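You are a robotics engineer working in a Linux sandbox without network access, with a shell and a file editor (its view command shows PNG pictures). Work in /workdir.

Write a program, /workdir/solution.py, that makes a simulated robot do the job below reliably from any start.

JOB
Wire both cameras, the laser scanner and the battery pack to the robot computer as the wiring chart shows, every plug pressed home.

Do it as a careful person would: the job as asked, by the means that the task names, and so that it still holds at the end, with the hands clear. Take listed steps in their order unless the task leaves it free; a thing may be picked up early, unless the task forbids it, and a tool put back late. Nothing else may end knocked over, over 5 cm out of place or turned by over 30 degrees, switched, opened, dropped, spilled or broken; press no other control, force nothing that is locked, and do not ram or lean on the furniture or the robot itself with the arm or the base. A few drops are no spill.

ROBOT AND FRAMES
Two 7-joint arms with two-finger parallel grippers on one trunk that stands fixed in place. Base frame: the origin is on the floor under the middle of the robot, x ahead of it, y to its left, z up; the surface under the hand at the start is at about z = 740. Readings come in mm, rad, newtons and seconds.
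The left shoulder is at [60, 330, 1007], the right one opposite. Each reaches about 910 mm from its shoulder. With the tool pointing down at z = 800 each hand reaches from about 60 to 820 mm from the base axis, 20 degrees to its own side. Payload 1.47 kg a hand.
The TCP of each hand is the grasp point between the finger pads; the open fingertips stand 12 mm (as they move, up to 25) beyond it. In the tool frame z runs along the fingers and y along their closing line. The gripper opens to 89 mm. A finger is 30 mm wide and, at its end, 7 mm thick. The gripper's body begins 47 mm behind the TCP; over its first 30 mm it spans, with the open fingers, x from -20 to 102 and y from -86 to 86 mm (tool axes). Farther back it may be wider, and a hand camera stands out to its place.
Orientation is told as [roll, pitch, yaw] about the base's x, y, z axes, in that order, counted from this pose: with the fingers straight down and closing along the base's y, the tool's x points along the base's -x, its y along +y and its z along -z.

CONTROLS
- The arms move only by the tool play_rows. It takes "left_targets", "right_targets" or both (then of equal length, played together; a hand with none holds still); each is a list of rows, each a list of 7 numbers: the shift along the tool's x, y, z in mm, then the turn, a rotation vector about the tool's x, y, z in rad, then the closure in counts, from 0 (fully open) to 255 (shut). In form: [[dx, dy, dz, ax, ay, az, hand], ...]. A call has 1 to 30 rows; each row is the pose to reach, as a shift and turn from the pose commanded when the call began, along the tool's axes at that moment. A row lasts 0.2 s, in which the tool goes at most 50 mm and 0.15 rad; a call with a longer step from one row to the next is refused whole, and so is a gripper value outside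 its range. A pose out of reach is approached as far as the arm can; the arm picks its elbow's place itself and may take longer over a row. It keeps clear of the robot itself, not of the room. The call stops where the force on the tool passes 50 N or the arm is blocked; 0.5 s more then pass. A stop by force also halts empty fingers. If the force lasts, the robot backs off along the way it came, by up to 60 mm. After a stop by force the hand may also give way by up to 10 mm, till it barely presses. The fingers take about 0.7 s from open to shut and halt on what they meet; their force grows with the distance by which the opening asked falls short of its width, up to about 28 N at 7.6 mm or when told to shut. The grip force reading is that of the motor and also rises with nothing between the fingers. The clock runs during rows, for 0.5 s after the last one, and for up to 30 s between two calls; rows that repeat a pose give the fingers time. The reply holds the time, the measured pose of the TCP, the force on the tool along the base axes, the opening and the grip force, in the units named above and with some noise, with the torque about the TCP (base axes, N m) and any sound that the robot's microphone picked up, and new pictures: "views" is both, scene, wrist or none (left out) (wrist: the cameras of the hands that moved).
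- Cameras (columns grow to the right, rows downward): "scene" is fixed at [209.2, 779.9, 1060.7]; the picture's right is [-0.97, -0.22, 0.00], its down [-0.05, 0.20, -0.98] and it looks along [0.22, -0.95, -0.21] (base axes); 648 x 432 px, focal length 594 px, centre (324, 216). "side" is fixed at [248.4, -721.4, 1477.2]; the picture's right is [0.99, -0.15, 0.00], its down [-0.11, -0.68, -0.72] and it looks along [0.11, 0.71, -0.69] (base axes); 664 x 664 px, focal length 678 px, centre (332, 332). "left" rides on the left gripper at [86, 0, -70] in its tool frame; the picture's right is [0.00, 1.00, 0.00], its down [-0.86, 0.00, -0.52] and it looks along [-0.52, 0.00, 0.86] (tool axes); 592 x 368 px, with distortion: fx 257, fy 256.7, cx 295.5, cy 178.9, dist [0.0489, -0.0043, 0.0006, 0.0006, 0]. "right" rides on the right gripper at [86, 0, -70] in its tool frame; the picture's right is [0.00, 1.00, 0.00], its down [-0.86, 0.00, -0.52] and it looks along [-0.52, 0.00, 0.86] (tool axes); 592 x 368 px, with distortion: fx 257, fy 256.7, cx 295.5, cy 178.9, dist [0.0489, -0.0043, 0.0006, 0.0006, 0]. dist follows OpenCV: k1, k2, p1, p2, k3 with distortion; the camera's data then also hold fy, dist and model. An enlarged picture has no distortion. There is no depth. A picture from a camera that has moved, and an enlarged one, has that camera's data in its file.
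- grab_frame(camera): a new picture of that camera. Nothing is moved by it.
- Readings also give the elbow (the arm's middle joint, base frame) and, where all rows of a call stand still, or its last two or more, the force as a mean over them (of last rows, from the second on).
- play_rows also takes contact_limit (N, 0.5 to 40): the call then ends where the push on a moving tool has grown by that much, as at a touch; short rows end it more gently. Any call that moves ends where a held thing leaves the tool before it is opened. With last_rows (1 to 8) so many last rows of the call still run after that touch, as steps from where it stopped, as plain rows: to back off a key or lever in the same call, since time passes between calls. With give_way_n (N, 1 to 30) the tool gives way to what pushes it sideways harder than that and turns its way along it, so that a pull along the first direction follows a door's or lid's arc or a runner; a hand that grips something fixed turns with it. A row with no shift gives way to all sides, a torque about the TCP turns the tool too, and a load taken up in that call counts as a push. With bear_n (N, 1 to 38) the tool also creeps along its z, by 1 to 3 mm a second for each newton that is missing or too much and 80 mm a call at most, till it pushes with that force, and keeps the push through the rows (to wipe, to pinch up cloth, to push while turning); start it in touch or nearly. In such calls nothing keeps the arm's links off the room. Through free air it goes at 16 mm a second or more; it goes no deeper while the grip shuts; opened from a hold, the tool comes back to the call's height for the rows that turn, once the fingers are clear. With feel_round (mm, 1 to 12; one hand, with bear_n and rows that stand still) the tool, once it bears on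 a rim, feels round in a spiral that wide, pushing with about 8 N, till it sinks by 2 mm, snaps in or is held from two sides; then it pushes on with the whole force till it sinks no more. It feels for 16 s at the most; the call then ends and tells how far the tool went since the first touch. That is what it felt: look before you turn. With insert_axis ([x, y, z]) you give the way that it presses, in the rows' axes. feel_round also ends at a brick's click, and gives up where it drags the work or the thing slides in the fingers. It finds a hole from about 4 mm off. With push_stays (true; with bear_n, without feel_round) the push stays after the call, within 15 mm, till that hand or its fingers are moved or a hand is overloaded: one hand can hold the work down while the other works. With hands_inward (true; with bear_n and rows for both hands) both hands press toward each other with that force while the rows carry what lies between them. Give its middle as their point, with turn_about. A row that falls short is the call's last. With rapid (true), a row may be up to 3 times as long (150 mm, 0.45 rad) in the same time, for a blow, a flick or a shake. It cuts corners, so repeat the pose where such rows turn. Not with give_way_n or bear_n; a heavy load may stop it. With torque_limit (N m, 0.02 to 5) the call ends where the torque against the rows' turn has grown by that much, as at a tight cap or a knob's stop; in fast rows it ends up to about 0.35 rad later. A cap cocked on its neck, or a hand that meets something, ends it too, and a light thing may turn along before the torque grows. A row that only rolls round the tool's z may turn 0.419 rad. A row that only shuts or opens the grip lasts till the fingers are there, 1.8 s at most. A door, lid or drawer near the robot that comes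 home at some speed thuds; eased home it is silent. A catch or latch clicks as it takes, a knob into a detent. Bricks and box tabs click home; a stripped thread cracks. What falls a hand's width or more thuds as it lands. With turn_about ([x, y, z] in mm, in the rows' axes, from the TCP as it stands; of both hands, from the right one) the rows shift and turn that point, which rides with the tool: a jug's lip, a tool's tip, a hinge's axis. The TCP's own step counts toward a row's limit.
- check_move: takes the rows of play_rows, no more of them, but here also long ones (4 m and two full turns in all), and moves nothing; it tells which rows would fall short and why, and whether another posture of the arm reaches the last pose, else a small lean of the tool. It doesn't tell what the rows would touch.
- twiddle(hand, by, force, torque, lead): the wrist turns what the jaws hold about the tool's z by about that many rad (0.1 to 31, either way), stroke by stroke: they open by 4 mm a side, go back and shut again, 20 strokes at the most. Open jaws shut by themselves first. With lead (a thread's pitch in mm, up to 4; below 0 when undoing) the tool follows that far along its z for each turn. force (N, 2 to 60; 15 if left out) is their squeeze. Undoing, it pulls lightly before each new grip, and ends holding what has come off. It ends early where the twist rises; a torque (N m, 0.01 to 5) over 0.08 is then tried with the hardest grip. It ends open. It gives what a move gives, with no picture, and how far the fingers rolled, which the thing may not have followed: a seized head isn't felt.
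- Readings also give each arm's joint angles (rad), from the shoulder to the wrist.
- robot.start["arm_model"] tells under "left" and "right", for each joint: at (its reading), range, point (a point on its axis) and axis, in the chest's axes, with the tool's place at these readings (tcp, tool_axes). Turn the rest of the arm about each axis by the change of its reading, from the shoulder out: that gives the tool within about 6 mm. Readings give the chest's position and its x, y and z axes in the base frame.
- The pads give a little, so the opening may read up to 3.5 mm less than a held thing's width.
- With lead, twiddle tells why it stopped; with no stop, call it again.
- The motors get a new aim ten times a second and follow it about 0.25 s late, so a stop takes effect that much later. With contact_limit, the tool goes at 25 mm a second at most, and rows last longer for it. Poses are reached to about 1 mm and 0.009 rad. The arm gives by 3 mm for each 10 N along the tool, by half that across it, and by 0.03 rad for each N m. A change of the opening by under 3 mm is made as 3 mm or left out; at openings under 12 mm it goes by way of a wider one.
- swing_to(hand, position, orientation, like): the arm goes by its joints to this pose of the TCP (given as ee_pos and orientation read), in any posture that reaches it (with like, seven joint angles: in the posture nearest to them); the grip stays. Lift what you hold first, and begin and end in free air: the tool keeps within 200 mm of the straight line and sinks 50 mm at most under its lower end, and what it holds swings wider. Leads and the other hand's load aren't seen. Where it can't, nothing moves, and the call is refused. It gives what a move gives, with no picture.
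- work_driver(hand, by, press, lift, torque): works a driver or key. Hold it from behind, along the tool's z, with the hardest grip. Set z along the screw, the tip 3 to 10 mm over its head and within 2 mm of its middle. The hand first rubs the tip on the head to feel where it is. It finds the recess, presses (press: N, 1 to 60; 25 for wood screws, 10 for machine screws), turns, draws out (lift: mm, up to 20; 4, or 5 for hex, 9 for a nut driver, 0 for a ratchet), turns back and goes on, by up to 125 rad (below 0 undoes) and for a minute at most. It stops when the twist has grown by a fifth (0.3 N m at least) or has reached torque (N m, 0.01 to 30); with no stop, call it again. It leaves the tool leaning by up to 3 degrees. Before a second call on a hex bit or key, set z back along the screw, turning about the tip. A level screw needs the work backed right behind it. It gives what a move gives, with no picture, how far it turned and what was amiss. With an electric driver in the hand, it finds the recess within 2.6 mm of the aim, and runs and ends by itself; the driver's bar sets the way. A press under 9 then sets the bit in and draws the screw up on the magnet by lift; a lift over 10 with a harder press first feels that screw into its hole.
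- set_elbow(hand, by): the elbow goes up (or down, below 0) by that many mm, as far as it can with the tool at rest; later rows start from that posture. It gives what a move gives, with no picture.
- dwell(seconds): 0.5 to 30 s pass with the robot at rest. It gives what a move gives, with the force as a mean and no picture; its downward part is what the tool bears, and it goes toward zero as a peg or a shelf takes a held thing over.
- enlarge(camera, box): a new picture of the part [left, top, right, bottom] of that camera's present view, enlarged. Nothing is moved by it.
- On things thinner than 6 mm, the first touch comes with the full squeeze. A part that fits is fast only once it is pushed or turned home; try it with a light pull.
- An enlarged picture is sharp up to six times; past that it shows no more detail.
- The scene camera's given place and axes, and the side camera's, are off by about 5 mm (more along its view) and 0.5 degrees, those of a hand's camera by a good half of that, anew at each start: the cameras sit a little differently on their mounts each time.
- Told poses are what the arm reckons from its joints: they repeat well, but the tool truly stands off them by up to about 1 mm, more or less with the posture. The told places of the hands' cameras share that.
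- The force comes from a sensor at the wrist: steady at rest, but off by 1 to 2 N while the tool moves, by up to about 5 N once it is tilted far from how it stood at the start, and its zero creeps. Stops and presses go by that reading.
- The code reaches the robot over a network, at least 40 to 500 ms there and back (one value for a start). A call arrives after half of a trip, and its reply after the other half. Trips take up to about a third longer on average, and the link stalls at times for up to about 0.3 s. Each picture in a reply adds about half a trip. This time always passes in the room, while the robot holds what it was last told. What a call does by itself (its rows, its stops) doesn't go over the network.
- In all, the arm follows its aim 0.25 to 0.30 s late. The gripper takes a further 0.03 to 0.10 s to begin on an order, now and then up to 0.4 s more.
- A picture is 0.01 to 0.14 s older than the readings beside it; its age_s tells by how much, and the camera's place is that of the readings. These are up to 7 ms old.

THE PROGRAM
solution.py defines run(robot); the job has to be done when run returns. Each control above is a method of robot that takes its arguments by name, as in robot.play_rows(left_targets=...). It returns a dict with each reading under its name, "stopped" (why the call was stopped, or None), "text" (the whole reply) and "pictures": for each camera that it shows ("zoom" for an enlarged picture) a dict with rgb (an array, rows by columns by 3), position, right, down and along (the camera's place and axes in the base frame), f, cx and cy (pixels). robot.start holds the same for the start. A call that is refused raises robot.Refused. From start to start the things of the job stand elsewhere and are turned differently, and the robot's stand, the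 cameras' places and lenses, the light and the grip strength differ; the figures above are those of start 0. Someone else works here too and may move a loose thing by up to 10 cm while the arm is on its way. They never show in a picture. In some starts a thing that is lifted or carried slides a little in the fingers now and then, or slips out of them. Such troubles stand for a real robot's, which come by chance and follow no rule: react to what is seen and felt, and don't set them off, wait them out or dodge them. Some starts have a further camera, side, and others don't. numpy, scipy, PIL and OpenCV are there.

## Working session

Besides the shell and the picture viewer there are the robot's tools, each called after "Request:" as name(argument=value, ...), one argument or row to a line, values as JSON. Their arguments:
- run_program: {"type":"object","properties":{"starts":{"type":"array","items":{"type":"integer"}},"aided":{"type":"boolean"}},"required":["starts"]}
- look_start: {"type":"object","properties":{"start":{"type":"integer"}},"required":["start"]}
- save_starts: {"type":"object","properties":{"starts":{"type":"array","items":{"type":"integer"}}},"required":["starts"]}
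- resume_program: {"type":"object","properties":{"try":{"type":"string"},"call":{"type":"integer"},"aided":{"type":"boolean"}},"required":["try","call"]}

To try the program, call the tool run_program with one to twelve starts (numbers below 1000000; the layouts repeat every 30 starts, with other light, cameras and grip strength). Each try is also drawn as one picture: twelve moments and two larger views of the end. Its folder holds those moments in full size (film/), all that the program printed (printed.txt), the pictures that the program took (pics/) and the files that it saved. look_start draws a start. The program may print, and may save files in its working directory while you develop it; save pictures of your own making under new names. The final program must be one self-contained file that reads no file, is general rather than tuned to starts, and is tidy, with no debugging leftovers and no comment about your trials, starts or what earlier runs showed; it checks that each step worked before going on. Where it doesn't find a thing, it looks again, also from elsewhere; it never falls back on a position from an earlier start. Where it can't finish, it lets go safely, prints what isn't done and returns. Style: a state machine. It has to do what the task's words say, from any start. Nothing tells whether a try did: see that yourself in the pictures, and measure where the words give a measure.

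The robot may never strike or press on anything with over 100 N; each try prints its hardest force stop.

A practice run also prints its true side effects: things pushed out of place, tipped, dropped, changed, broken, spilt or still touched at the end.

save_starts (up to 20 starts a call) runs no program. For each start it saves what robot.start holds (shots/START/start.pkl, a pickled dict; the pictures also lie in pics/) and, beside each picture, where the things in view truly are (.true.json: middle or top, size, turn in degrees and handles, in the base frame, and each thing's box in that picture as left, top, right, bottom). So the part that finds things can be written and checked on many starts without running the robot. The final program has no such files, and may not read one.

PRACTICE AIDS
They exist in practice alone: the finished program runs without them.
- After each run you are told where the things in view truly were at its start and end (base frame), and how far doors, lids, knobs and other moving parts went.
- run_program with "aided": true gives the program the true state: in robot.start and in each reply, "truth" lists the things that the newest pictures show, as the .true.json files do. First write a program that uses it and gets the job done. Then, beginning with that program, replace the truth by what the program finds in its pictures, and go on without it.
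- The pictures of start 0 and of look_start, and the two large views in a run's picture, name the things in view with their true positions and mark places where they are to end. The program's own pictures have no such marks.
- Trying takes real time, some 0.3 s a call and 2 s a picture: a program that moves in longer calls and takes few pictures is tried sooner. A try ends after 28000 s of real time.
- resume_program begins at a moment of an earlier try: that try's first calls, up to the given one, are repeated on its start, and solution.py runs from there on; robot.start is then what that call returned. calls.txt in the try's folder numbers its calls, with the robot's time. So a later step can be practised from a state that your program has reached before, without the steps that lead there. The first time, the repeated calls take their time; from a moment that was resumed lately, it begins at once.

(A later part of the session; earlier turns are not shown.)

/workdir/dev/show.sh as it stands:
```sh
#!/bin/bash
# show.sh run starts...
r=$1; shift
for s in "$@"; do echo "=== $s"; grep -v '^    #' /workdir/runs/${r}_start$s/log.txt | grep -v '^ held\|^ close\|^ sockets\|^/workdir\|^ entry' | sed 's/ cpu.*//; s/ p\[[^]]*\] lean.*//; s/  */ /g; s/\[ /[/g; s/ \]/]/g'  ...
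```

Request:
run_program(
  starts=[23,25,26,27,28,29,47,51],
  aided=true,
)

```text
start 23: the program ran to its end; ended at 542 s after 432 calls; force stops 0; side effects: none; picture: runs/015_start23/film.png
truly, at the start (base frame, mm): green lead middle [461.0, -69.0, 743.0]; green plug middle [456.0, 98.0, 746.0], turned 2.0 degrees; green plug middle [467.0, -236.0, 746.0], turned 2.0 degrees; red lead middle [544.0, 92.0, 743.0]; red plug middle [533.0, 237.0, 746.0], turned 4.0 degrees; red plug middle [553.0, -53.0, 746.0], turned 4.0 degrees; orange lead middle [428.0, 28.0, 743.0]; orange plug middle [433.0, 213.0, 745.0], turned -2.0 degrees; orange plug middle [422.0, -158.0, 745.0], turned -2.0 degrees; purple lead middle [370.0, 48.0, 743.0]; purple plug middle [367.0, 254.0, 745.0], turned 1.0 degrees; purple plug middle [372.0, -157.0, 745.0], turned 1.0 degrees; drive unit middle [438.0, -332.0, 771.0], turned -90.0 degrees; battery middle [545.0, -330.0, 751.0], turned -86.0 degrees; drive unit middle [438.0, -418.0, 771.0], turned -90.0 degrees; motor board middle [545.0, -410.0, 751.0], turned -93.0 degrees
truly, at the end (base frame, mm): green lead middle [641.0, 81.0, 875.0]; green plug middle [611.0, 150.0, 791.0], turned 90.0 degrees; green plug middle [625.0, 4.0, 801.0], turned -90.0 degrees; red lead middle [615.0, -71.0, 878.0]; red plug middle [614.0, -106.0, 797.0], turned 91.0 degrees; red plug middle [625.0, -32.0, 802.0], turned -90.0 degrees; orange lead middle [653.0, 129.0, 887.0]; orange plug middle [638.0, 228.0, 803.0], turned 91.0 degrees; orange plug middle [625.0, 40.0, 803.0], turned -90.0 degrees; purple lead middle [642.0, -63.0, 886.0]; purple plug middle [625.0, 76.0, 803.0], turned 90.0 degrees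; purple plug middle [639.0, -183.0, 802.0], turned -90.0 degrees; drive unit middle [438.0, -332.0, 771.0], turned -90.0 degrees; battery middle [545.0, -330.0, 751.0], turned -86.0 degrees; drive unit middle [438.0, -418.0, 771.0], turned -90.0 degrees; motor board middle [545.0, -410.0, 751.0], turned -93.0 degrees
fetch: the fingers did not shut on the green lead
All eight plugs are home.

start 25: the program ran to its end; ended at 627 s after 427 calls; force stops 0; side effects: none; picture: runs/015_start25/film.png
truly, at the start (base frame, mm): green lead middle [332.0, 100.0, 743.0]; green plug middle [330.0, 267.0, 746.0], turned 1.0 degrees; green plug middle [335.0, -68.0, 746.0], turned 1.0 degrees; red lead middle [384.0, 54.0, 743.0]; red plug middle [394.0, 200.0, 746.0], turned -5.0 degrees; red plug middle [371.0, -91.0, 746.0], turned -5.0 degrees; orange lead middle [284.0, 60.0, 743.0]; orange plug middle [274.0, 245.0, 745.0], turned 3.0 degrees; orange plug middle [293.0, -126.0, 745.0], turned 3.0 degrees; purple lead middle [213.0, -22.0, 743.0]; purple plug middle [214.0, 183.0, 745.0], turned 0.0 degrees; purple plug middle [213.0, -228.0, 745.0], turned 0.0 degrees; wiring chart middle [683.0, 4.0, 873.0], turned -88.0 degrees; drive unit middle [287.0, -282.0, 771.0], turned -90.0 degrees; battery middle [395.0, -280.0, 751.0], turned -86.0 degrees
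truly, at the end (base frame, mm): green lead middle [487.0, 119.0, 876.0]; green plug middle [461.0, 200.0, 791.0], turned 91.0 degrees; green plug middle [475.0, 54.0, 801.0], turned -89.0 degrees; red lead middle [475.0, -24.0, 876.0]; red plug middle [465.0, -56.0, 796.0], turned 58.0 degrees; red plug middle [475.0, 18.0, 802.0], turned -91.0 degrees; orange lead middle [500.0, 197.0, 882.0]; orange plug middle [489.0, 277.0, 803.0], turned 90.0 degrees; orange plug middle [475.0, 90.0, 803.0], turned -90.0 degrees; purple lead middle [497.0, -11.0, 885.0]; purple plug middle [475.0, 126.0, 803.0], turned 90.0 degrees; purple plug middle [489.0, -133.0, 803.0], turned -89.0 degrees; drive unit middle [287.0, -282.0, 771.0], turned -90.0 degrees; battery middle [395.0, -280.0, 751.0], turned -86.0 degrees; drive unit middle [287.0, -368.0, 771.0], turned -90.0 degrees; motor board middle [395.0, -360.0, 751.0], turned -93.0 degrees
approach: the orange plug is no longer where it was
All eight plugs are home.

start 26: the program ran to its end; ended at 485 s after 387 calls; force stops 0; side effects: none; picture: runs/015_start26/film.png
truly, at the start (base frame, mm): green lead middle [397.0, -76.0, 743.0]; green plug middle [377.0, 91.0, 746.0], turned 8.0 degrees; green plug middle [424.0, -241.0, 746.0], turned 13.0 degrees; red lead middle [427.0, 0.0, 743.0]; red plug middle [428.0, 146.0, 746.0], turned -1.0 degrees; red plug middle [427.0, -145.0, 746.0], turned 2.0 degrees; orange lead middle [336.0, -65.0, 743.0]; orange plug middle [328.0, 120.0, 745.0], turned 2.0 degrees; orange plug middle [343.0, -250.0, 745.0], turned 2.0 degrees; purple lead middle [293.0, -13.0, 743.0]; purple plug middle [297.0, 193.0, 745.0], turned -1.0 degrees;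 purple plug middle [289.0, -218.0, 745.0], turned -1.0 degrees; drive unit middle [338.0, -382.0, 771.0], turned -90.0 degrees; battery middle [445.0, -380.0, 751.0], turned -86.0 degrees; drive unit middle [338.0, -468.0, 771.0], turned -90.0 degrees; motor board middle [445.0, -460.0, 751.0], turned -93.0 degrees
truly, at the end (base frame, mm): green lead middle [527.0, 31.0, 881.0]; green plug middle [511.0, 100.0, 791.0], turned 90.0 degrees; green plug middle [525.0, -46.0, 801.0], turned -90.0 degrees; red lead middle [514.0, -120.0, 878.0]; red plug middle [515.0, -156.0, 796.0], turned 151.0 degrees; red plug middle [525.0, -82.0, 802.0], turned -90.0 degrees; orange lead middle [525.0, 90.0, 832.0]; orange plug middle [539.0, 177.0, 803.0], turned 91.0 degrees; orange plug middle [525.0, -10.0, 803.0], turned -90.0 degrees; purple lead middle [530.0, -120.0, 848.0]; purple plug middle [525.0, 26.0, 803.0], turned 90.0 degrees; purple plug middle [539.0, -233.0, 803.0], turned -90.0 degrees; drive unit middle [338.0, -382.0, 771.0], turned -90.0 degrees; battery middle [445.0, -380.0, 751.0], turned -86.0 degrees; drive unit middle [338.0, -468.0, 771.0], turned -90.0 degrees; motor board middle [445.0, -460.0, 751.0], turned -93.0 degrees
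All eight plugs are home.

start 27: the program ran to its end; ended at 565 s after 371 calls; force stops 0; side effects: none; picture: runs/015_start27/film.png
truly, at the start (base frame, mm): green lead middle [496.0, 98.0, 743.0]; green plug middle [508.0, 265.0, 746.0], turned 1.0 degrees; green plug middle [459.0, -64.0, 746.0], turned -17.0 degrees; red lead middle [552.0, 133.0, 743.0]; red plug middle [559.0, 279.0, 746.0], turned -3.0 degrees; red plug middle [544.0, -12.0, 746.0], turned -3.0 degrees; orange lead middle [455.0, 48.0, 743.0]; orange plug middle [405.0, 227.0, 745.0], turned 16.0 degrees; orange plug middle [507.0, -130.0, 745.0], turned 17.0 degrees; purple lead middle [394.0, 141.0, 743.0]; purple plug middle [379.0, 346.0, 745.0], turned 4.0 degrees; purple plug middle [410.0, -64.0, 745.0], turned 4.0 degrees; drive unit middle [437.0, -232.0, 771.0], turned -90.0 degrees; drive unit middle [437.0, -318.0, 771.0], turned -90.0 degrees; battery middle [545.0, -230.0, 751.0], turned -86.0 degrees; motor board middle [545.0, -310.0, 751.0], turned -93.0 degrees
truly, at the end (base frame, mm): green lead middle [635.0, 180.0, 879.0]; green plug middle [611.0, 250.0, 790.0], turned 90.0 degrees; green plug middle [625.0, 104.0, 801.0], turned -90.0 degrees; red lead middle [609.0, 37.0, 877.0]; red plug middle [615.0, -6.0, 796.0], turned 157.0 degrees; red plug middle [625.0, 68.0, 802.0], turned -90.0 degrees; orange lead middle [640.0, 247.0, 888.0]; orange plug middle [639.0, 327.0, 803.0], turned 91.0 degrees; orange plug middle [625.0, 140.0, 803.0], turned -90.0 degrees; purple lead middle [628.0, 30.0, 843.0]; purple plug middle [625.0, 176.0, 803.0], turned 90.0 degrees; purple plug middle [638.0, -83.0, 803.0], turned -89.0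 degrees; drive unit middle [437.0, -232.0, 771.0], turned -90.0 degrees; battery middle [545.0, -230.0, 751.0], turned -86.0 degrees; drive unit middle [437.0, -318.0, 771.0], turned -90.0 degrees; motor board middle [545.0, -310.0, 751.0], turned -93.0 degrees
All eight plugs are home.

start 28: the program ran to its end; ended at 550 s after 405 calls; force stops 0; side effects: none; picture: runs/015_start28/film.png
truly, at the start (base frame, mm): green lead middle [364.0, 52.0, 744.0]; green plug middle [380.0, 218.0, 746.0], turned -5.0 degrees; green plug middle [327.0, -109.0, 746.0], turned -21.0 degrees; red lead middle [442.0, 108.0, 743.0]; red plug middle [452.0, 254.0, 746.0], turned -4.0 degrees; red plug middle [431.0, -37.0, 746.0], turned -4.0 degrees; orange lead middle [344.0, -7.0, 743.0]; orange plug middle [311.0, 176.0, 745.0], turned 9.0 degrees; orange plug middle [374.0, -189.0, 745.0], turned 5.0 degrees; purple lead middle [280.0, 52.0, 743.0]; purple plug middle [267.0, 257.0, 745.0], turned 4.0 degrees; purple plug middle [293.0, -153.0, 745.0], turned 4.0 degrees; battery middle [445.0, -280.0, 751.0], turned -86.0 degrees; drive unit middle [337.0, -282.0, 771.0], turned -90.0 degrees; wiring chart middle [751.0, -67.0, 873.0], turned -91.0 degrees; top deck middle [555.0, -320.0, 748.0], turned -88.0 degrees
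truly, at the end (base frame, mm): green lead middle [530.0, 129.0, 881.0]; green plug middle [511.0, 200.0, 791.0], turned 90.0 degrees; green plug middle [525.0, 54.0, 801.0], turned -90.0 degrees; red lead middle [523.0, -33.0, 875.0]; red plug middle [515.0, -56.0, 796.0], turned 91.0 degrees; red plug middle [524.0, 18.0, 802.0], turned -90.0 degrees; orange lead middle [534.0, 195.0, 890.0]; orange plug middle [539.0, 277.0, 803.0], turned 89.0 degrees; orange plug middle [525.0, 90.0, 803.0], turned -90.0 degrees; purple lead middle [531.0, -14.0, 888.0]; purple plug middle [525.0, 126.0, 803.0], turned 90.0 degrees; purple plug middle [539.0, -133.0, 803.0], turned -90.0 degrees; drive unit middle [337.0, -282.0, 771.0], turned -90.0 degrees; battery middle [445.0, -280.0, 751.0], turned -86.0 degrees; drive unit middle [337.0, -368.0, 771.0], turned -90.0 degrees; motor board middle [445.0, -360.0, 751.0], turned -93.0 degrees
take: the fingers have too little of the red plug
All eight plugs are home.

start 29: the program ran to its end; ended at 446 s after 383 calls; force stops 0; side effects: none; picture: runs/015_start29/film.png
truly, at the start (base frame, mm): green lead middle [444.0, 80.0, 743.0]; green plug middle [469.0, 246.0, 746.0], turned -9.0 degrees; green plug middle [419.0, -85.0, 746.0], turned -9.0 degrees; red lead middle [471.0, -18.0, 743.0]; red plug middle [472.0, 128.0, 746.0], turned -1.0 degrees; red plug middle [469.0, -163.0, 746.0], turned -1.0 degrees; orange lead middle [376.0, -66.0, 743.0]; orange plug middle [409.0, 116.0, 745.0], turned -9.0 degrees; orange plug middle [343.0, -248.0, 745.0], turned -9.0 degrees; purple lead middle [368.0, -50.0, 744.0]; purple plug middle [324.0, 149.0, 745.0], turned 6.0 degrees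; purple plug middle [424.0, -247.0, 745.0], turned 11.0 degrees; drive unit middle [388.0, -332.0, 771.0], turned -90.0 degrees; battery middle [495.0, -330.0, 751.0], turned -86.0 degrees; drive unit middle [388.0, -418.0, 771.0], turned -90.0 degrees
truly, at the end (base frame, mm): green lead middle [592.0, 69.0, 873.0]; green plug middle [561.0, 150.0, 791.0], turned 90.0 degrees; green plug middle [575.0, 4.0, 801.0], turned -90.0 degrees; red lead middle [579.0, -78.0, 878.0]; red plug middle [575.0, -32.0, 802.0], turned 62.0 degrees; red plug middle [565.0, -106.0, 796.0], turned -120.0 degrees; orange lead middle [593.0, 131.0, 891.0]; orange plug middle [589.0, 227.0, 803.0], turned 90.0 degrees; orange plug middle [575.0, 40.0, 803.0], turned -90.0 degrees; purple lead middle [608.0, -47.0, 881.0]; purple plug middle [576.0, 76.0, 803.0], turned 90.0 degrees; purple plug middle [589.0, -183.0, 802.0], turned -90.0 degrees; drive unit middle [388.0, -332.0, 771.0], turned -90.0 degrees; battery middle [495.0, -330.0, 751.0], turned -86.0 degrees; drive unit middle [388.0, -418.0, 771.0], turned -90.0 degrees; motor board middle [495.0, -410.0, 751.0], turned -93.0 degrees
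All eight plugs are home.

start 47: the program ran to its end; ended at 587 s after 422 calls; force stops 0; side effects: none; picture: runs/015_start47/film.png
truly, at the start (base frame, mm): green lead middle [439.0, 34.0, 744.0]; green plug middle [428.0, 201.0, 746.0], turned 3.0 degrees; green plug middle [450.0, -133.0, 746.0], turned 3.0 degrees; red lead middle [442.0, 166.0, 743.0]; red plug middle [470.0, 309.0, 746.0], turned -11.0 degrees; red plug middle [414.0, 23.0, 746.0], turned -10.0 degrees; orange lead middle [391.0, 138.0, 743.0]; orange plug middle [386.0, 323.0, 745.0], turned 1.0 degrees; orange plug middle [396.0, -48.0, 745.0], turned 1.0 degrees; purple lead middle [350.0, 146.0, 743.0]; purple plug middle [351.0, 352.0, 745.0], turned 0.0 degrees; purple plug middle [350.0, -59.0, 745.0], turned 0.0 degrees; battery middle [495.0, -230.0, 751.0], turned -86.0 degrees; drive unit middle [388.0, -232.0, 771.0], turned -90.0 degrees; top deck middle [605.0, -270.0, 748.0], turned -88.0 degrees; motor board middle [495.0, -310.0, 751.0], turned -93.0 degrees
truly, at the end (base frame, mm): green lead middle [581.0, 180.0, 880.0]; green plug middle [561.0, 250.0, 791.0], turned 90.0 degrees; green plug middle [575.0, 104.0, 801.0], turned -90.0 degrees; red lead middle [574.0, 30.0, 877.0]; red plug middle [565.0, -6.0, 796.0], turned 28.0 degrees; red plug middle [575.0, 68.0, 802.0], turned -56.0 degrees; orange lead middle [566.0, 258.0, 831.0]; orange plug middle [589.0, 327.0, 803.0], turned 90.0 degrees; orange plug middle [575.0, 140.0, 803.0], turned -90.0 degrees; purple lead middle [594.0, 52.0, 889.0]; purple plug middle [575.0, 176.0, 803.0], turned 90.0 degrees; purple plug middle [589.0, -83.0, 803.0], turned -90.0 degrees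; drive unit middle [388.0, -232.0, 771.0], turned -90.0 degrees; battery middle [495.0, -230.0, 751.0], turned -86.0 degrees; drive unit middle [388.0, -318.0, 771.0], turned -90.0 degrees; motor board middle [495.0, -310.0, 751.0], turned -93.0 degrees
All eight plugs are home.

start 51: the program ran to its end; ended at 780 s after 569 calls; force stops 0; side effects: none; picture: runs/015_start51/film.png
truly, at the start (base frame, mm): green lead middle [328.0, 110.0, 743.0]; green plug middle [322.0, 277.0, 746.0], turned 0.0 degrees; green plug middle [338.0, -57.0, 746.0], turned 5.0 degrees; red lead middle [399.0, 67.0, 743.0]; red plug middle [389.0, 212.0, 746.0], turned 3.0 degrees; red plug middle [407.0, -79.0, 746.0], turned 4.0 degrees; orange lead middle [316.0, 1.0, 743.0]; orange plug middle [289.0, 185.0, 745.0], turned 8.0 degrees; orange plug middle [342.0, -183.0, 745.0], turned 8.0 degrees; purple lead middle [261.0, -12.0, 743.0]; purple plug middle [228.0, 191.0, 745.0], turned 9.0 degrees; purple plug middle [294.0, -215.0, 745.0], turned 9.0 degrees; drive unit middle [288.0, -282.0, 771.0], turned -90.0 degrees; battery middle [395.0, -280.0, 751.0], turned -86.0 degrees; wiring chart middle [754.0, 8.0, 873.0], turned -89.0 degrees; top deck middle [505.0, -320.0, 748.0], turned -88.0 degrees
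truly, at the end (base frame, mm): green lead middle [480.0, 119.0, 879.0]; green plug middle [461.0, 200.0, 791.0], turned 90.0 degrees; green plug middle [475.0, 54.0, 801.0], turned -90.0 degrees; red lead middle [500.0, -11.0, 862.0]; red plug middle [475.0, 18.0, 802.0], turned 93.0 degrees; red plug middle [464.0, -56.0, 796.0], turned -31.0 degrees; orange lead middle [488.0, 196.0, 889.0]; orange plug middle [489.0, 277.0, 803.0], turned 90.0 degrees; orange plug middle [475.0, 90.0, 803.0], turned -90.0 degrees; purple lead middle [494.0, 9.0, 894.0]; purple plug middle [474.0, 126.0, 803.0], turned 91.0 degrees; purple plug middle [489.0, -128.0, 805.0], turned -90.0 degrees; drive unit middle [288.0, -282.0, 771.0], turned -90.0 degrees; battery middle [395.0, -280.0, 751.0], turned -86.0 degrees; drive unit middle [288.0, -368.0, 771.0], turned -90.0 degrees; motor board middle [395.0, -360.0, 751.0], turned -93.0 degrees
take: the fingers have too little of the red plug
take: the fingers have too little of the red plug
align: the fingers have too little of the red plug
All eight plugs are home.
```

```bash
cd /workdir && cat src/a_head.py src/b_geom.py src/c_arm.py src/d_hand.py src/e_rig.py
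```

```text
"""Wire the sensor rig: two cameras, the laser scanner and the battery pack to the computer.

The plugs lie on the bench and the sockets face up.  Each plug is therefore taken
with a leaning hand, turned nose down, lined up with its socket in the hand
camera's picture and pressed home.  Lengths are in mm, angles in rad.
"""
import functools
import itertools
import re
from collections import Counter
from dataclasses import dataclass, replace

import cv2
import numpy as np
from scipy.optimize import least_squares
from scipy.spatial.transform import Rotation

cv2.setNumThreads(1)

# ---------------------------------------------------------------- geometry

EX, EY, EZ = np.eye(3)
HANDS = ("left", "right")
SIDE = {"left": 1.0, "right": -1.0}
TOOL_DOWN = np.diag([-1.0, 1.0, -1.0])


def unit(v):
    v = np.asarray(v, float)
    return v / np.linalg.norm(v, axis=-1, keepdims=True)


def turn(vector):
    return Rotation.from_rotvec(vector).as_matrix()


def turn_vector(matrix):
    return Rotation.from_matrix(matrix).as_rotvec()


def angle_between(a, b):
    """Angle between two orientations."""
    trace = np.einsum("...ij,...ij->...", a, b)
    return np.arccos(np.clip((trace - 1) / 2, -1, 1))


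class Pose:
    """A place p and an orientation R, whose columns are the axes."""

    def __init__(self, p, R):
        self.p, self.R = np.array(p, float), np.array(R, float)

    def __mul__(self, other):
        return Pose(self.p + self.R @ other.p, self.R @ other.R)

    def inverse(self):
        return Pose(-self.R.T @ self.p, self.R.T)

    def apply(self, points):
        return np.asarray(points, float) @ self.R.T + self.p

    def shifted(self, by):
        return Pose(self.p + by, self.R)

    def nudged(self, step):
        """Shifted by step[:3] and turned by step[3:6], both in its own axes."""
        return self * Pose(step[:3], turn(step[3:6]))

    def toward(self, other, share):
        swing = turn_vector(self.R.T @ other.R)
        return Pose(self.p + share * (other.p - self.p), self.R @ turn(share * swing))


class View:
    """A picture together with its camera (x right, y down, z along the view)."""

    def __init__(self, picture, mount_error=None):
        self.rgb = np.ascontiguousarray(picture["rgb"][:, :, :3])
        u, _, vt = np.linalg.svd(np.stack([picture[k] for k in ("right", "down", "along")], 1))
        self.camera = Pose(picture["position"], u @ vt)
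        if mount_error is not None:
            self.camera = self.camera * mount_error
        self.f = np.array([picture["f"], picture.get("fy", picture["f"])], float)
        self.centre = np.array([picture["cx"], picture["cy"]], float) - 0.5
        self.dist = np.array(picture.get("dist", np.zeros(5)), float)
        self.size = np.array(self.rgb.shape[1::-1])
        self.colours = {}
        self.covers = []  # outlines of what stands in front of the plugs

    def project(self, points):
        local = (np.asarray(points, float) - self.camera.p) @ self.camera.R
        flat = local[..., :2] / np.maximum(local[..., 2:], 1e-3)
        if self.dist.any():
            r2 = np.minimum((flat ** 2).sum(-1, keepdims=True), 4.0)
            flat = flat * (1 + self.dist[0] * r2 + self.dist[1] * r2 ** 2)
        return self.centre + self.f * flat

    def rays(self, pixels):
        bent = (np.asarray(pixels, float) - self.centre) / self.f
        flat = bent
        for _ in range(5 if self.dist.any() else 0):
            r2 = (flat ** 2).sum(-1, keepdims=True)
            flat = bent / (1 + self.dist[0] * r2 + self.dist[1] * r2 ** 2)
        return unit(np.concatenate([flat, np.ones_like(flat[..., :1])], -1)) @ self.camera.R.T

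    def on_level(self, pixels, z):
        rays = self.rays(pixels)
        return self.camera.p + rays * (z - self.camera.p[2]) / np.minimum(rays[..., 2:], -1e-3)

    def scale(self, point):
        """Pixels to the mm at that point."""
        return self.f[0] / ((point - self.camera.p) @ self.camera.R[:, 2])

    def shows(self, pixels, margin=0):
        return ((pixels >= margin) & (pixels <= self.size - 1 - margin)).all(-1)


def sample(image, pixels):
    """Values of an image at fractional pixels; zero outside of it."""
    pixels = np.clip(np.asarray(pixels, np.float32), -9, 9000)
    flat = pixels.reshape(-1, 2)
    count = len(flat)
    grid = np.zeros((-(-count // 1024) * 1024, 2), np.float32)
    grid[:count] = flat
    values = cv2.remap(image, grid.reshape(-1, 1024, 2), None, cv2.INTER_LINEAR)
    return values.reshape(-1, *image.shape[2:])[:count].reshape(pixels.shape[:-1] + image.shape[2:])


def level_grid(xs, ys, z):
    x, y = np.meshgrid(xs, ys, indexing="ij")
    return np.stack([x, y, np.full(x.shape, float(z))], -1)


# ---------------------------------------------------------------- arms

WORST_STRAIN = 20.0


def short(value, wanted, span):
    """A cost for falling short of what is wanted."""
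    return (np.clip(wanted - value, 0, None) / span) ** 2


def cross_matrix(a):
    return np.array([[0, -a[2], a[1]], [a[2], 0, -a[0]], [-a[1], a[0], 0]])


class Arm:
    """Kinematics of one arm, for many postures (rows of q) at once."""

    def __init__(self, start, hand):
        model = start["arm_model"][hand]
        chest = Pose(start["chest position"], np.array(start["chest axes"]).T)
        self.side = SIDE[hand]
        self.zero = np.array(model["at"])
        self.low, self.high = np.array(model["range"]).T
        self.points = chest.apply(model["point"])
        self.axes = unit(np.array(model["axis"]) @ chest.R.T)
        self.tool = chest * Pose(model["tcp"], np.array(model["tool_axes"]).T)
        self.cross = [cross_matrix(a) for a in self.axes]
        rng = np.random.default_rng(0)
        self.seeds = rng.uniform([-0.4, 0.1, -0.9, 1.4, -2.0, -1.1, -2.9],
                                 [1.6, 0.9, 0.9, 2.6, 2.0, 1.7, 2.9], (40, 7))

    def forward(self, q):
        """Tool places, tool orientations, joint points and joint axes."""
        R, shift = np.tile(np.eye(3), (len(q), 1, 1)), np.zeros((len(q), 3))
        points, axes = [], []
        for i, K in enumerate(self.cross):
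            points.append(R @ self.points[i] + shift)
            axes.append(R @ self.axes[i])
            angle = (q[:, i] - self.zero[i])[:, None, None]
            R = R @ (np.eye(3) + np.sin(angle) * K + (1 - np.cos(angle)) * (K @ K))
            shift = points[-1] - R @ self.points[i]
        return R @ self.tool.p + shift, R @ self.tool.R, np.stack(points, 1), np.stack(axes, 1)

    @staticmethod
    def jacobian(p, points, axes):
        return np.concatenate([np.cross(axes, p[:, None] - points) / 300, axes], 2).transpose(0, 2, 1)

    def solve(self, p, R, seeds, rounds=24, shy=0.7):
        """Postures near the seeds that reach the poses, and which of them do.

        With shy at 0 the joints move as little as they can, as they do in play_rows.
        """
        q = np.array(seeds, float)
        for k in range(rounds + 1):
            at, now, points, axes = self.forward(q)
            error = np.concatenate([(p - at) / 300, turn_vector(R @ now.transpose(0, 2, 1))], 1)
            if k == rounds:
                return q, np.linalg.norm(error, axis=1) < 0.005
            J = self.jacobian(at, points, axes)
            spare = np.clip(self.low + 0.3 - q, 0, None) - np.clip(q - self.high + 0.3, 0, None)
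            spare *= shy * (k < rounds - 4)
            rest = error - np.einsum("nij,nj->ni", J, spare)
            gain = np.linalg.solve(J @ J.transpose(0, 2, 1) + 1e-3 * np.eye(6), rest[..., None])
            step = spare + (J.transpose(0, 2, 1) @ gain)[..., 0]
            step *= np.minimum(1, 0.5 / (np.abs(step).max(1, keepdims=True) + 1e-9))
            q = np.clip(q + step, self.low, self.high)

    def balls(self, q):
        """Balls that cover the arm: centres (posture, ball, 3) and radii."""
        p, R, points, _ = self.forward(q)
        shoulder, elbow, wrist, flange = (points[:, i] for i in (1, 3, 5, 6))
        head = flange - 90 * R[:, :, 2]
        chain = [(shoulder + s * (elbow - shoulder), 75) for s in (0, 0.33, 0.66, 1)]
        chain += [(elbow + s * (wrist - elbow), 70) for s in (0.25, 0.5, 0.75, 1)]
        chain += [(head, 55), (flange, 50), (p - 85 * R[:, :, 2], 60), (p - 15 * R[:, :, 2], 45),
                  (p + R @ HAND_CAMERA.p, 28)]
        return np.stack([c for c, _ in chain], 1), np.array([r for _, r in chain], float)

    def strain(self, q, ground, others, nimble=True):
        """How awkward each posture is; from about 10 on it is not to be used."""
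        p, _, points, axes = self.forward(q)
        centres, radii = self.balls(q)
        margin = np.minimum(q - self.low, self.high - q)
        cost = short(margin, 0.3, 0.085).sum(1)
        elbow = points[:, 3]
        cost += short(elbow[:, 2], 1190, 45) + short(self.side * elbow[:, 1], 170, 65)
        cost += short(-q[:, 3], -2.65, 0.09) + short(q[:, 3], 1.0, 0.22) + short(q[:, 5], -0.9, 0.15)
        if nimble:
            cost += short(np.linalg.svd(self.jacobian(p, points, axes), compute_uv=False)[:, -1], 0.28, 0.075)
        trunk = np.linalg.norm(centres[:, 6:, :2] - self.points[0, :2], axis=2) - radii[6:] - 60
        trunk = np.hypot(np.maximum(trunk, 0), np.clip(centres[:, 6:, 2] - self.points[0, 2] - 70, 0, None))
        cost += short(trunk.min(1), 40, 10)
        forearm = np.linalg.norm(centres[:, 5:8] - centres[:, -1:], axis=2).min(1) - 95
        cost += short(forearm, 30, 10)
        apart = np.linalg.norm(centres[:, :, None] - others[0], axis=3) - radii[:, None] - others[1]
        cost += short(apart.min((1, 2)), 60, 17)
        undersides = centres[:, 4:10, None] + radii[4:10, None, None] * np.array([[0, 0, -1], [0.8, 0, -0.6]])
        room = ground.headroom(undersides).min((1, 2))
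        return cost + short(room, 30, 7) + short(room, 4, 0.6)

    def postures(self, R, paths, ground, others, near):
        """Postures from which rows can lead the tool along a path.

        Each path is a row of places, passed with its orientation in R.  Returns, for
        every posture found, the number of its path, the joints at the path's first and
        last place, and the worst strain on the way.
        """
        seeds = np.vstack([near, self.seeds])
        which = np.repeat(np.arange(len(paths)), len(seeds))
        first, reached = self.solve(paths[which, 0], R[which], np.tile(seeds, (len(paths), 1)))
        cost = np.where(reached, self.strain(first, ground, others), np.inf)
        last = first
        for leg in range(1, paths.shape[1]):
            for share in (0.25, 0.5, 0.75, 1):
                which, first, last, cost = (v[cost < WORST_STRAIN] for v in (which, first, last, cost))
                if not len(which):
                    break
                place = (1 - share) * paths[which, leg - 1] + share * paths[which, leg]
                last, reached = self.solve(place, R[which], last, 2, 0)
                cost = np.where(reached, np.maximum(cost, self.strain(last, ground, others)), np.inf)
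        return [v[cost < WORST_STRAIN] for v in (which, first, last, cost)]

    def swings(self, start, goal):
        """Rows of postures to swing through: with the joints turning evenly, and near the straight line."""
        shares = np.linspace(0, 1, int(np.abs(goal - start).max() / 0.8) + 2)[:, None]
        even = start + shares * (goal - start)
        if len(even) == 2:
            return [even]
        p, R, _, _ = self.forward(even)
        straight = self.solve((p[0] + shares * (p[-1] - p[0]))[1:-1], R[1:-1], even[1:-1], 12)[0]
        return [even, np.vstack([start, straight, goal])]


# ---------------------------------------------------------------- the hand

HAND_CAMERA = Pose([86, 0, -70], turn([0, -0.543, 0]) @ turn([0, 0, np.pi / 2]))
FINGER_WIDTH, FINGER_END = 30.0, 24.6
SHOW_GAP = 36.0
SHOWN_CORNERS = np.array([[15, 25.05, 23.2], [15, -25.05, 23.2]])  # of the fingers, at that opening


def looking(place, target, down):
    """The tool's pose that puts its camera at a place, aimed at a target."""
    along = unit(np.asarray(target, float) - place)
    right = unit(np.cross(down, along))
    return Pose(place, np.stack([right, np.cross(along, right), along], 1)) * HAND_CAMERA.inverse()


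def box_skin(low, high, step):
    """Points on the faces of a box."""
    sides = [np.linspace(a, b, int(np.ceil((b - a) / step)) + 1) for a, b in zip(low, high)]
    points = np.stack(np.meshgrid(*sides), -1).reshape(-1, 3)
    return points[((points == low) | (points == high)).any(1)]


def finger_boxes(gap):
    """The corners of the two fingers' ends."""
    return [np.array(list(itertools.product((-15, 15), (side * gap / 2, side * (gap / 2 + 7)), (-12, FINGER_END))))
            for side in (1, -1)]


@functools.cache
def hand_skin(gap):
    """Points on the hand with its fingers so far open, and the room that each is to be left."""
    inner = gap / 2
    finger = [box_skin((-15, max(inner - 4, 0), -12), (15, inner + 7, FINGER_END), 5),
              box_skin((-10, inner + 7, -22), (10, inner + 16, 13), 7)]
    finger += [box_skin((-9, inner + y, z - 14), (9, inner + y + 10, z), 9)
               for y, z in ((12, -20), (22, -28), (32, -35), (42, -42))]
    fingers = np.vstack(finger + [part * [1, -1, 1] for part in finger])
    rest = np.vstack([box_skin((-33, -50, -170), (33, 50, -50), 14), box_skin((-60, -22, -124), (-37, 22, -87), 12),
                      box_skin((76, -14, -104), (112, 14, -70), 12)])
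    return np.vstack([fingers, rest]), np.concatenate([np.zeros(len(fingers)), np.full(len(rest), 6.0)])


# ---------------------------------------------------------------- the rig

BENCH = 740.0
WORK_MIDDLE = np.array([550.0, 0.0, 0.0])

# Half sizes (x, y) of the holes and how round their corners are.
HOLES = {"usb": (2.85, 6.6, 0.0), "net": (4.6, 6.35, 0.0), "barrel": (3.15, 3.15, 3.15)}
RIM = 0.8

# Each socket: its place from the middle of the computer's row of ports, its
# kind, and how light the top round it is (0 is the hole, 1 the rim).
SOCKETS = {
    "LEFT": ((14, 205, 788), "usb", 2.0),
    "LASER": ((-14, 128, 778), "net", 0.3),
    "CAM A": ((0, 54, 788), "usb", 0.1),
    "CAM B": ((0, 18, 788), "usb", 0.1),
    "NET": ((0, -18, 788), "net", 0.1),
    "12 V": ((0, -54, 788), "barrel", 0.1),
    "BATT": ((-10, -128, 782), "barrel", 0.4),
    "RIGHT": ((14, -205, 788), "usb", 2.0),
}


def socket_scores(view, name, place, reach, step):
    """How much the picture looks like that socket at each level offset from a place."""
    _, kind, top = SOCKETS[name]
    half_x, half_y, corner = HOLES[kind]
    xs, ys = (step * np.arange(-n, n + 1) for n in (int((half_x + 3) / step), int((half_y + 3) / step)))
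    beyond = np.abs(level_grid(xs, ys, 0)[..., :2]) - [half_x - corner, half_y - corner]
    outside = np.linalg.norm(np.maximum(beyond, 0), axis=2) + np.minimum(beyond.max(2), 0) - corner
    pattern = np.clip(outside / step + 0.5, 0, 1) + (top - 1) * np.clip((outside - RIM) / step + 0.5, 0, 1)
    to_mm = np.linalg.inv(view.project(place + np.eye(3)[:2]) - view.project(place))
    blur = np.minimum(np.hypot(1.1 * np.linalg.norm(to_mm, axis=0), 0.15), 3.0) / step
    pattern = cv2.GaussianBlur(pattern.astype(np.float32), (0, 0), sigmaX=blur[1], sigmaY=blur[0])

    n = int(reach / step)
    xs, ys = (step * np.arange(-n - len(v) // 2, n + len(v) // 2 + 1) for v in (xs, ys))
    pixels = view.project(level_grid(place[0] + xs, place[1] + ys, place[2]))
    patch = sample(view.rgb.mean(2).astype(np.float32), pixels)
    patch += np.random.default_rng(0).normal(0, 0.7, patch.shape).astype(np.float32)
    scores = cv2.matchTemplate(patch, pattern, cv2.TM_CCOEFF_NORMED)
    unseen = cv2.matchTemplate(np.float32(~view.shows(pixels)), np.ones_like(pattern), cv2.TM_CCORR)
    return np.where(unseen < 0.5, scores, 0)


def peak(scores):
    """The best offset from the middle of a score map, in its steps, and the score."""
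    i, j = np.unravel_index(scores.argmax(), scores.shape)
    at = np.array([i, j], float)
    if not (0 < i < scores.shape[0] - 1 and 0 < j < scores.shape[1] - 1):
        return at * 0, 0.0
    for axis, (a, b, c) in enumerate((scores[i - 1:i + 2, j], scores[i, j - 1:j + 2])):
        at[axis] += 0.5 * (a - c) / min(a - 2 * b + c, -1e-9)
    return at - (np.array(scores.shape) - 1) / 2, float(scores[i, j])


def spot_socket(view, name, place, reach):
    """The pixel of a socket that is expected near a place, or None."""
    if not view.shows(view.project(place), 5) or view.scale(place) < 0:
        return None
    step = float(np.clip(0.8 / view.scale(place), 0.15, 0.4))
    offset, score = peak(socket_scores(view, name, place, reach, step))
    return view.project(place + [*(offset * step), 0]) if score > 0.72 else None


def spot_fingertip(view, tool, corner):
    """The pixel of a finger's outer corner, given in the tool's frame, against the bench; or None."""
    step, outward = 0.1, np.sign(corner[1])
    axes = np.array([[0, outward, 0], [0, 0, 1]])
    offsets = level_grid(*2 * [step * np.arange(-110, 111)], 0)[..., :2]
    rgb = sample(view.rgb.astype(np.float32), view.project(tool.apply(corner + offsets @ axes)))
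    dark, bright = np.percentile(rgb.max(2), [3, 80])
    light = np.maximum(rgb.max(2), 3 * np.ptp(rgb, axis=2))
    patch = np.clip((light - dark) / (bright - dark + 1), 0.35, 0.7).astype(np.float32)
    patch += np.random.default_rng(0).normal(0, 0.01, patch.shape).astype(np.float32)
    pattern = np.clip(offsets[80:-80, 80:-80].max(2) / 0.3 + 0.5, 0, 1).astype(np.float32)
    offset, score = peak(cv2.matchTemplate(patch, pattern, cv2.TM_CCOEFF_NORMED))
    return view.project(tool.apply(corner + step * offset @ axes)) if score > 0.85 else None


def find_rig(views):
    """The rig's origin, from the pattern of all its sockets; None if that is not plain."""
    step, total = 0.7, 0
    for view in views:
        scores = 0
        for name, (place, _, _) in SOCKETS.items():
            likeness = np.maximum(socket_scores(view, name, WORK_MIDDLE + place, 230, step), 0)
            scores += cv2.dilate(likeness ** 3, np.ones((5, 5)))
        total += cv2.dilate(scores, np.ones((21, 21)))
    offset, score = peak(cv2.GaussianBlur(total, (0, 0), 5))
    return WORK_MIDDLE + [*(offset * step), 0] if score > 4.5 else None


class Rig:
    """Where the rig stands and how the hand cameras sit, from all sockets and fingertips seen so far."""

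    def __init__(self, origin):
        self.first = origin
        self.values = np.zeros(15)
        self.sightings = []

    @property
    def origin(self):
        return self.first + self.values[:3]

    def socket(self, name):
        return self.origin + SOCKETS[name][0]

    def mount_error(self, hand):
        values = self.values[3:].reshape(2, 6)[HANDS.index(hand)]
        return Pose(values[:3], turn(values[3:]))

    def learn_sockets(self, picture, hand, names, reach):
        """Take in those of the named sockets that the picture shows.

        Returns for each the place on its line of sight that is nearest to where it should be.
        """
        told, view = View(picture), View(picture, self.mount_error(hand))
        pixels = {name: spot_socket(view, name, self.socket(name), reach) for name in names}
        pixels = {name: pixel for name, pixel in pixels.items() if pixel is not None}
        for name, pixel in pixels.items():
            doubt = np.hypot(0.25 / view.scale(self.socket(name)), 0.4)
            self.add(hand, told, pixel, self.first + SOCKETS[name][0], told.camera.R, doubt)
        self.adjust()
        view = View(picture, self.mount_error(hand))
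        rays = {name: view.rays(pixel) for name, pixel in pixels.items()}
        return {name: view.camera.p + ray * ((self.socket(name) - view.camera.p) @ ray) for name, ray in rays.items()}

    def learn_fingers(self, picture, hand, tool, corners):
        """Take in the fingers' corners, given in the tool's frame; returns whether the picture shows them."""
        told, view = View(picture), View(picture, self.mount_error(hand))
        pixels = [spot_fingertip(view, tool, corner) for corner in corners]
        if any(pixel is None for pixel in pixels):
            return False
        for corner, pixel in zip(corners, pixels):
            self.add(hand, told, pixel, tool.apply(corner), np.zeros((3, 3)), 0.1)
        self.adjust()
        return True

    def add(self, hand, told, pixel, place, moves_with_rig, doubt):
        ray = told.rays(pixel) @ told.camera.R
        self.sightings.append((HANDS.index(hand), told.camera.inverse().apply(place), moves_with_rig, ray, doubt))

    def adjust(self):
        if not self.sightings:
            return
        hands, places, axes, rays, doubts = (np.array(v) for v in zip(*self.sightings))
        spread = np.array([30, 30, 1.0] + 2 * [1.6, 1.6, 3.5, 0.004, 0.004, 0.004])

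        def misses(values):
            mounts = values[3:].reshape(2, 6)[hands]
            seen = Rotation.from_rotvec(-mounts[:, 3:]).apply(places + values[:3] @ axes - mounts[:, :3])
            miss = np.cross(seen, rays) / doubts[:, None]
            miss /= (1 + axes.any((1, 2))[:, None] * (miss ** 2).sum(1, keepdims=True) / 6) ** 0.4
            return np.concatenate([miss.ravel(), values / spread])

        self.values = least_squares(misses, self.values, x_scale=spread, max_nfev=60).x
```

```bash
cd /workdir && dev/show.sh 015 51 | head -120; ls runs/015_start51 | head -30
```

```text
=== 51
 plug red p[-68.1 -150.6 745.1] d[6 -100 0] roll2 [0.93, 0.93] d001
 plug red p[-85.8 140.4 745.7] d[-6 100 0] roll-2 [0.84, 0.89] d003
#36 TASK red 12 V right y-151 plan19.6 grasp13.8 (-1, 80)
 plug green p[-136.7 -127.4 745.2] d[9 -100 1] roll1 [0.92, 0.96] d005
 plug green p[-152.8 203.4 746.] d[-1 100 2] roll-0 [0.69, 0.78] d007
#40 TASK green LASER right y203 plan6.6 grasp1.1 (1, 35)
 press 1 SNAP at [0.1 -0.1 2.2] 2.9@1 3.6@3 4.4@6 6.9@5 7.6@7 8.2@10 9.1@12 9.3@15 13.3@12 end [-0.2 0.4] [-1.4 -1.6]
 plug green p[-111.1 -100.6 747.2] d[-71 -69 -16] roll1 [0.96, 0.94] d012
#78 TASK green NET right y-101 plan3.4 grasp0.0 (1, 55)
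 press 1 SNAP at [-0.2 -0.4 2.5] 2.7@2 4.6@4 7.5@4 7.8@6 8.9@9 9.5@13 10.1@15 13.9@11 end [-1.1 0.4] [-2. -2.]
 plug red p[-67.7 -150.9 745.] d[7 -100 0] roll2 [0.97, 0.97] d017
 plug red p[-85.5 140.2 745.4] d[-6 100 0] roll-2 [0.69, 0.79] d019
#119 TASK red 12 V right y-151 plan19.6 grasp13.8 (-1, 80)
 plug orange p[-132.2 -255.3 743.9] d[14 -99 1] roll0 [0.97, 0.98] d021
 plug orange p[-184.9 112.6 744.5] d[-14 99 0] roll0 [0.64, 0.77] d023
#123 TASK orange CAM B right y-255 plan6.3 grasp0.1 (-1, 72)
 press 1 SNAP at [-0.2 -0.4 3.] 1.2@4 1.9@6 2.4@8 3.6@10 4.6@13 8.7@10 end [0.2 0.1] [-2.9 -2.5]
 plug orange p[-198.2 143.8 745.4] d[-100 0 0] roll-0 [0.8, 0.84] d028
#167 TASK orange LEFT right y144 plan24.3 grasp0.7 (-1, 80)
 press 1 SNAP at [-0.1 0.1 2.5] 1.3@3 2.0@4 2.4@7 2.9@9 3.9@10 4.9@14 5.2@14 9.2@12 end [0.3 0.4] [-3.2 -4.4]
 plug red p[-67.6 -150.9 744.9] d[7 -100 0] roll2 [0.96, 0.95] d033
 plug red p[-81.3 140.7 745.5] d[-3 100 0] roll-3 [0.83, 0.88] d035
#210 TASK red 12 V right y-151 plan20.0 grasp13.8 (-1, 80)
 plug purple p[-180.4 -286.8 744.] d[17 -98 5] roll6 [0.63, 0.83] d037
 plug purple p[-246.8 118.8 744.8] d[-16 99 2] roll1 [0.59, 0.83] d039
#214 TASK purple RIGHT right y-287 plan11.3 grasp2.9 (1, 45)
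 press 1 SNAP at [-0.6 0.1 2.6] 1.7@4 2.4@6 2.8@9 4.3@10 5.0@14 9.4@11 end [0. 0.1] [-0.4 -0.5]
 plug purple p[-107.3 76.7 744.9] d[-47 88 0] roll1 [0.65, 0.72] d044
#255 TASK purple CAM A right y77 plan9.1 grasp6.5 (-1, 80)
 press 1 SNAP at [0.1 -0.3 2.2] 1.4@4 2.5@5 2.9@8 4.0@10 5.4@12 5.7@14 9.4@11 end [0.2 -0.4] [-1.8 -1.8]
 plug red p[-68.2 -150.7 745.2] d[7 -100 -1] roll2 [0.95, 0.95] d049
 plug red p[-82. 140.9 746.] d[-3 100 0] roll-2 [0.5, 0.64] d051
#298 TASK red 12 V right y-151 plan20.0 grasp13.8 (-1, 80)
!! take: the fingers have too little of the red plug
#313 DONE lay_down
 plug red p[-68.4 -150.8 745.2] d[6 -100 -1] roll2 [0.92, 0.9] d055
 plug red p[-82.1 140.4 745.9] d[-7 100 0] roll-2 [0.65, 0.76] d057
#326 TASK red BATT right y-151 plan20.9 grasp13.8 (-1, 80)
!! take: the fingers have too little of the red plug
#340 DONE lay_down
 plug red p[-68.7 -151. 745.1] d[6 -100 -1] roll2 [0.87, 0.84] d061
 plug red p[-82.3 140. 745.8] d[-8 100 0] roll-2 [0.47, 0.63] d063
#352 TASK red 12 V right y-151 plan22.6 grasp16.8 (-1, 80)
!! align: the fingers have too little of the red plug
#379 DONE lay_down
 plug red p[-71.9 -152.3 745.1] d[-16 -99 0] roll2 [0.77, 0.65] d068
 plug red p[-82.1 126.1 746.1] d[39 92 2] roll4 [0.57, 0.65] d070
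#392 TASK red 12 V right y126 plan7.7 grasp3.2 (1, 35)
 press 1 SNAP at [0.1 0.2 2.4] 1.7@3 3.0@4 4.5@6 5.1@9 5.9@12 6.3@15 10.5@10 end [-0.5 0.] [-3.1 -2.6]
 plug red p[-88.1 -117.9 745.7] d[-93 -36 1] roll-20 [0.97, 0.83] d075
#429 TASK red BATT right y-118 plan13.1 grasp3.7 (-1, 80)
 REFUSED right [2.7, -0.46, -1.94, 2.14, -0.42, 1.05, 0.63] [1.99, 0.32, -1.09, 2.29, -0.38, 0.79, 1.26]
 REFUSED right [2.7, -0.46, -1.94, 2.14, -0.42, 1.05, 0.63] [2.03, 0.34, -1.17, 2.28, -0.19, 0.79, 0.96]
 press 1 SNAP at [-0.3 -0.2 2.5] 2.3@3 3.9@6 5.4@8 6.2@12 6.9@15 10.7@13 end [0.1 0.1] [-0.6 -1.]
 standing red [0.2 0.4 -0.7] [0.9, 0.73] d080
 standing red [-0.5 1.2 -0.4] [0.84, 0.99] d082
 standing green [-0.3 -0. -0.4] [0.92, 0.92] d084
 standing green [-0.2 0.1 -0.7] [0.79, 0.93] d086
 standing orange None [0.0, 0.69] d088
 standing orange [0.2 0. -0.6] [0.9, 0.68] d090
 standing purple None [0.05, 0.04] d092
 standing orange [-0.3 -1.2 0.3] [0.65, 0.68] d094
 standing purple [0. 5.4 0.5] [0.64, 0.72] d096
INSPECT home ['12 V', 'BATT', 'CAM B', 'LASER', 'LEFT', 'NET', 'RIGHT']
 plug purple p[-53.2 27.8 760.2] d[-43 48 -76] roll131 [0.91, 0.82] d098
#499 TASK purple CAM A right y28 plan6.4 grasp0.9 (1, 45)
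 press 1 SNAP at [0.2 0.2 2.8] 1.7@3 2.5@5 2.9@7 4.5@10 5.0@12 5.3@14 9.6@12 end [-0.1 0.2] [-2.4 -2.1]
 standing red [-0.3 0.7 -0.2] [0.9, 0.74] d103
 standing red [-0.8 1.1 -0.] [0.76, 0.82] d105
 standing green [-0.9 0.2 0.3] [0.9, 0.88] d107
 standing green [-0.7 0.3 -0.1] [0.97, 0.9] d109
 standing orange None [0.0, 0.23] d111
 standing orange [-0.4 0.2 -0.1] [0.92, 0.79] d113
 standing purple [0. 5.7 1.5] [0.8, 0.39] d115
 standing purple [-1. 0.3 0.1] [0.94, 0.84] d117
 standing orange [-0. -1.4 0.4] [0.69, 0.72] d119
INSPECT home ['12 V', 'BATT', 'CAM A', 'CAM B', 'LASER', 'LEFT', 'NET', 'RIGHT']
!! All eight plugs are home.
real 1000
calls.txt
d001_far.jpg
d002_far.jpg
d003_far.jpg
d004_far.jpg
d005_far.jpg
d006_far.jpg
d007_far.jpg
d008_far.jpg
d009_close.jpg
d010_held.jpg
d011_held.jpg
d012_far.jpg
d013_far.jpg
d014_close.jpg
d015_held.jpg
d016_held.jpg
d017_far.jpg
d018_far.jpg
d019_far.jpg
d020_far.jpg
d021_far.jpg
d022_far.jpg
d023_far.jpg
d024_far.jpg
d025_close.jpg
d026_held.jpg
d027_held.jpg
d028_far.jpg
d029_far.jpg
```

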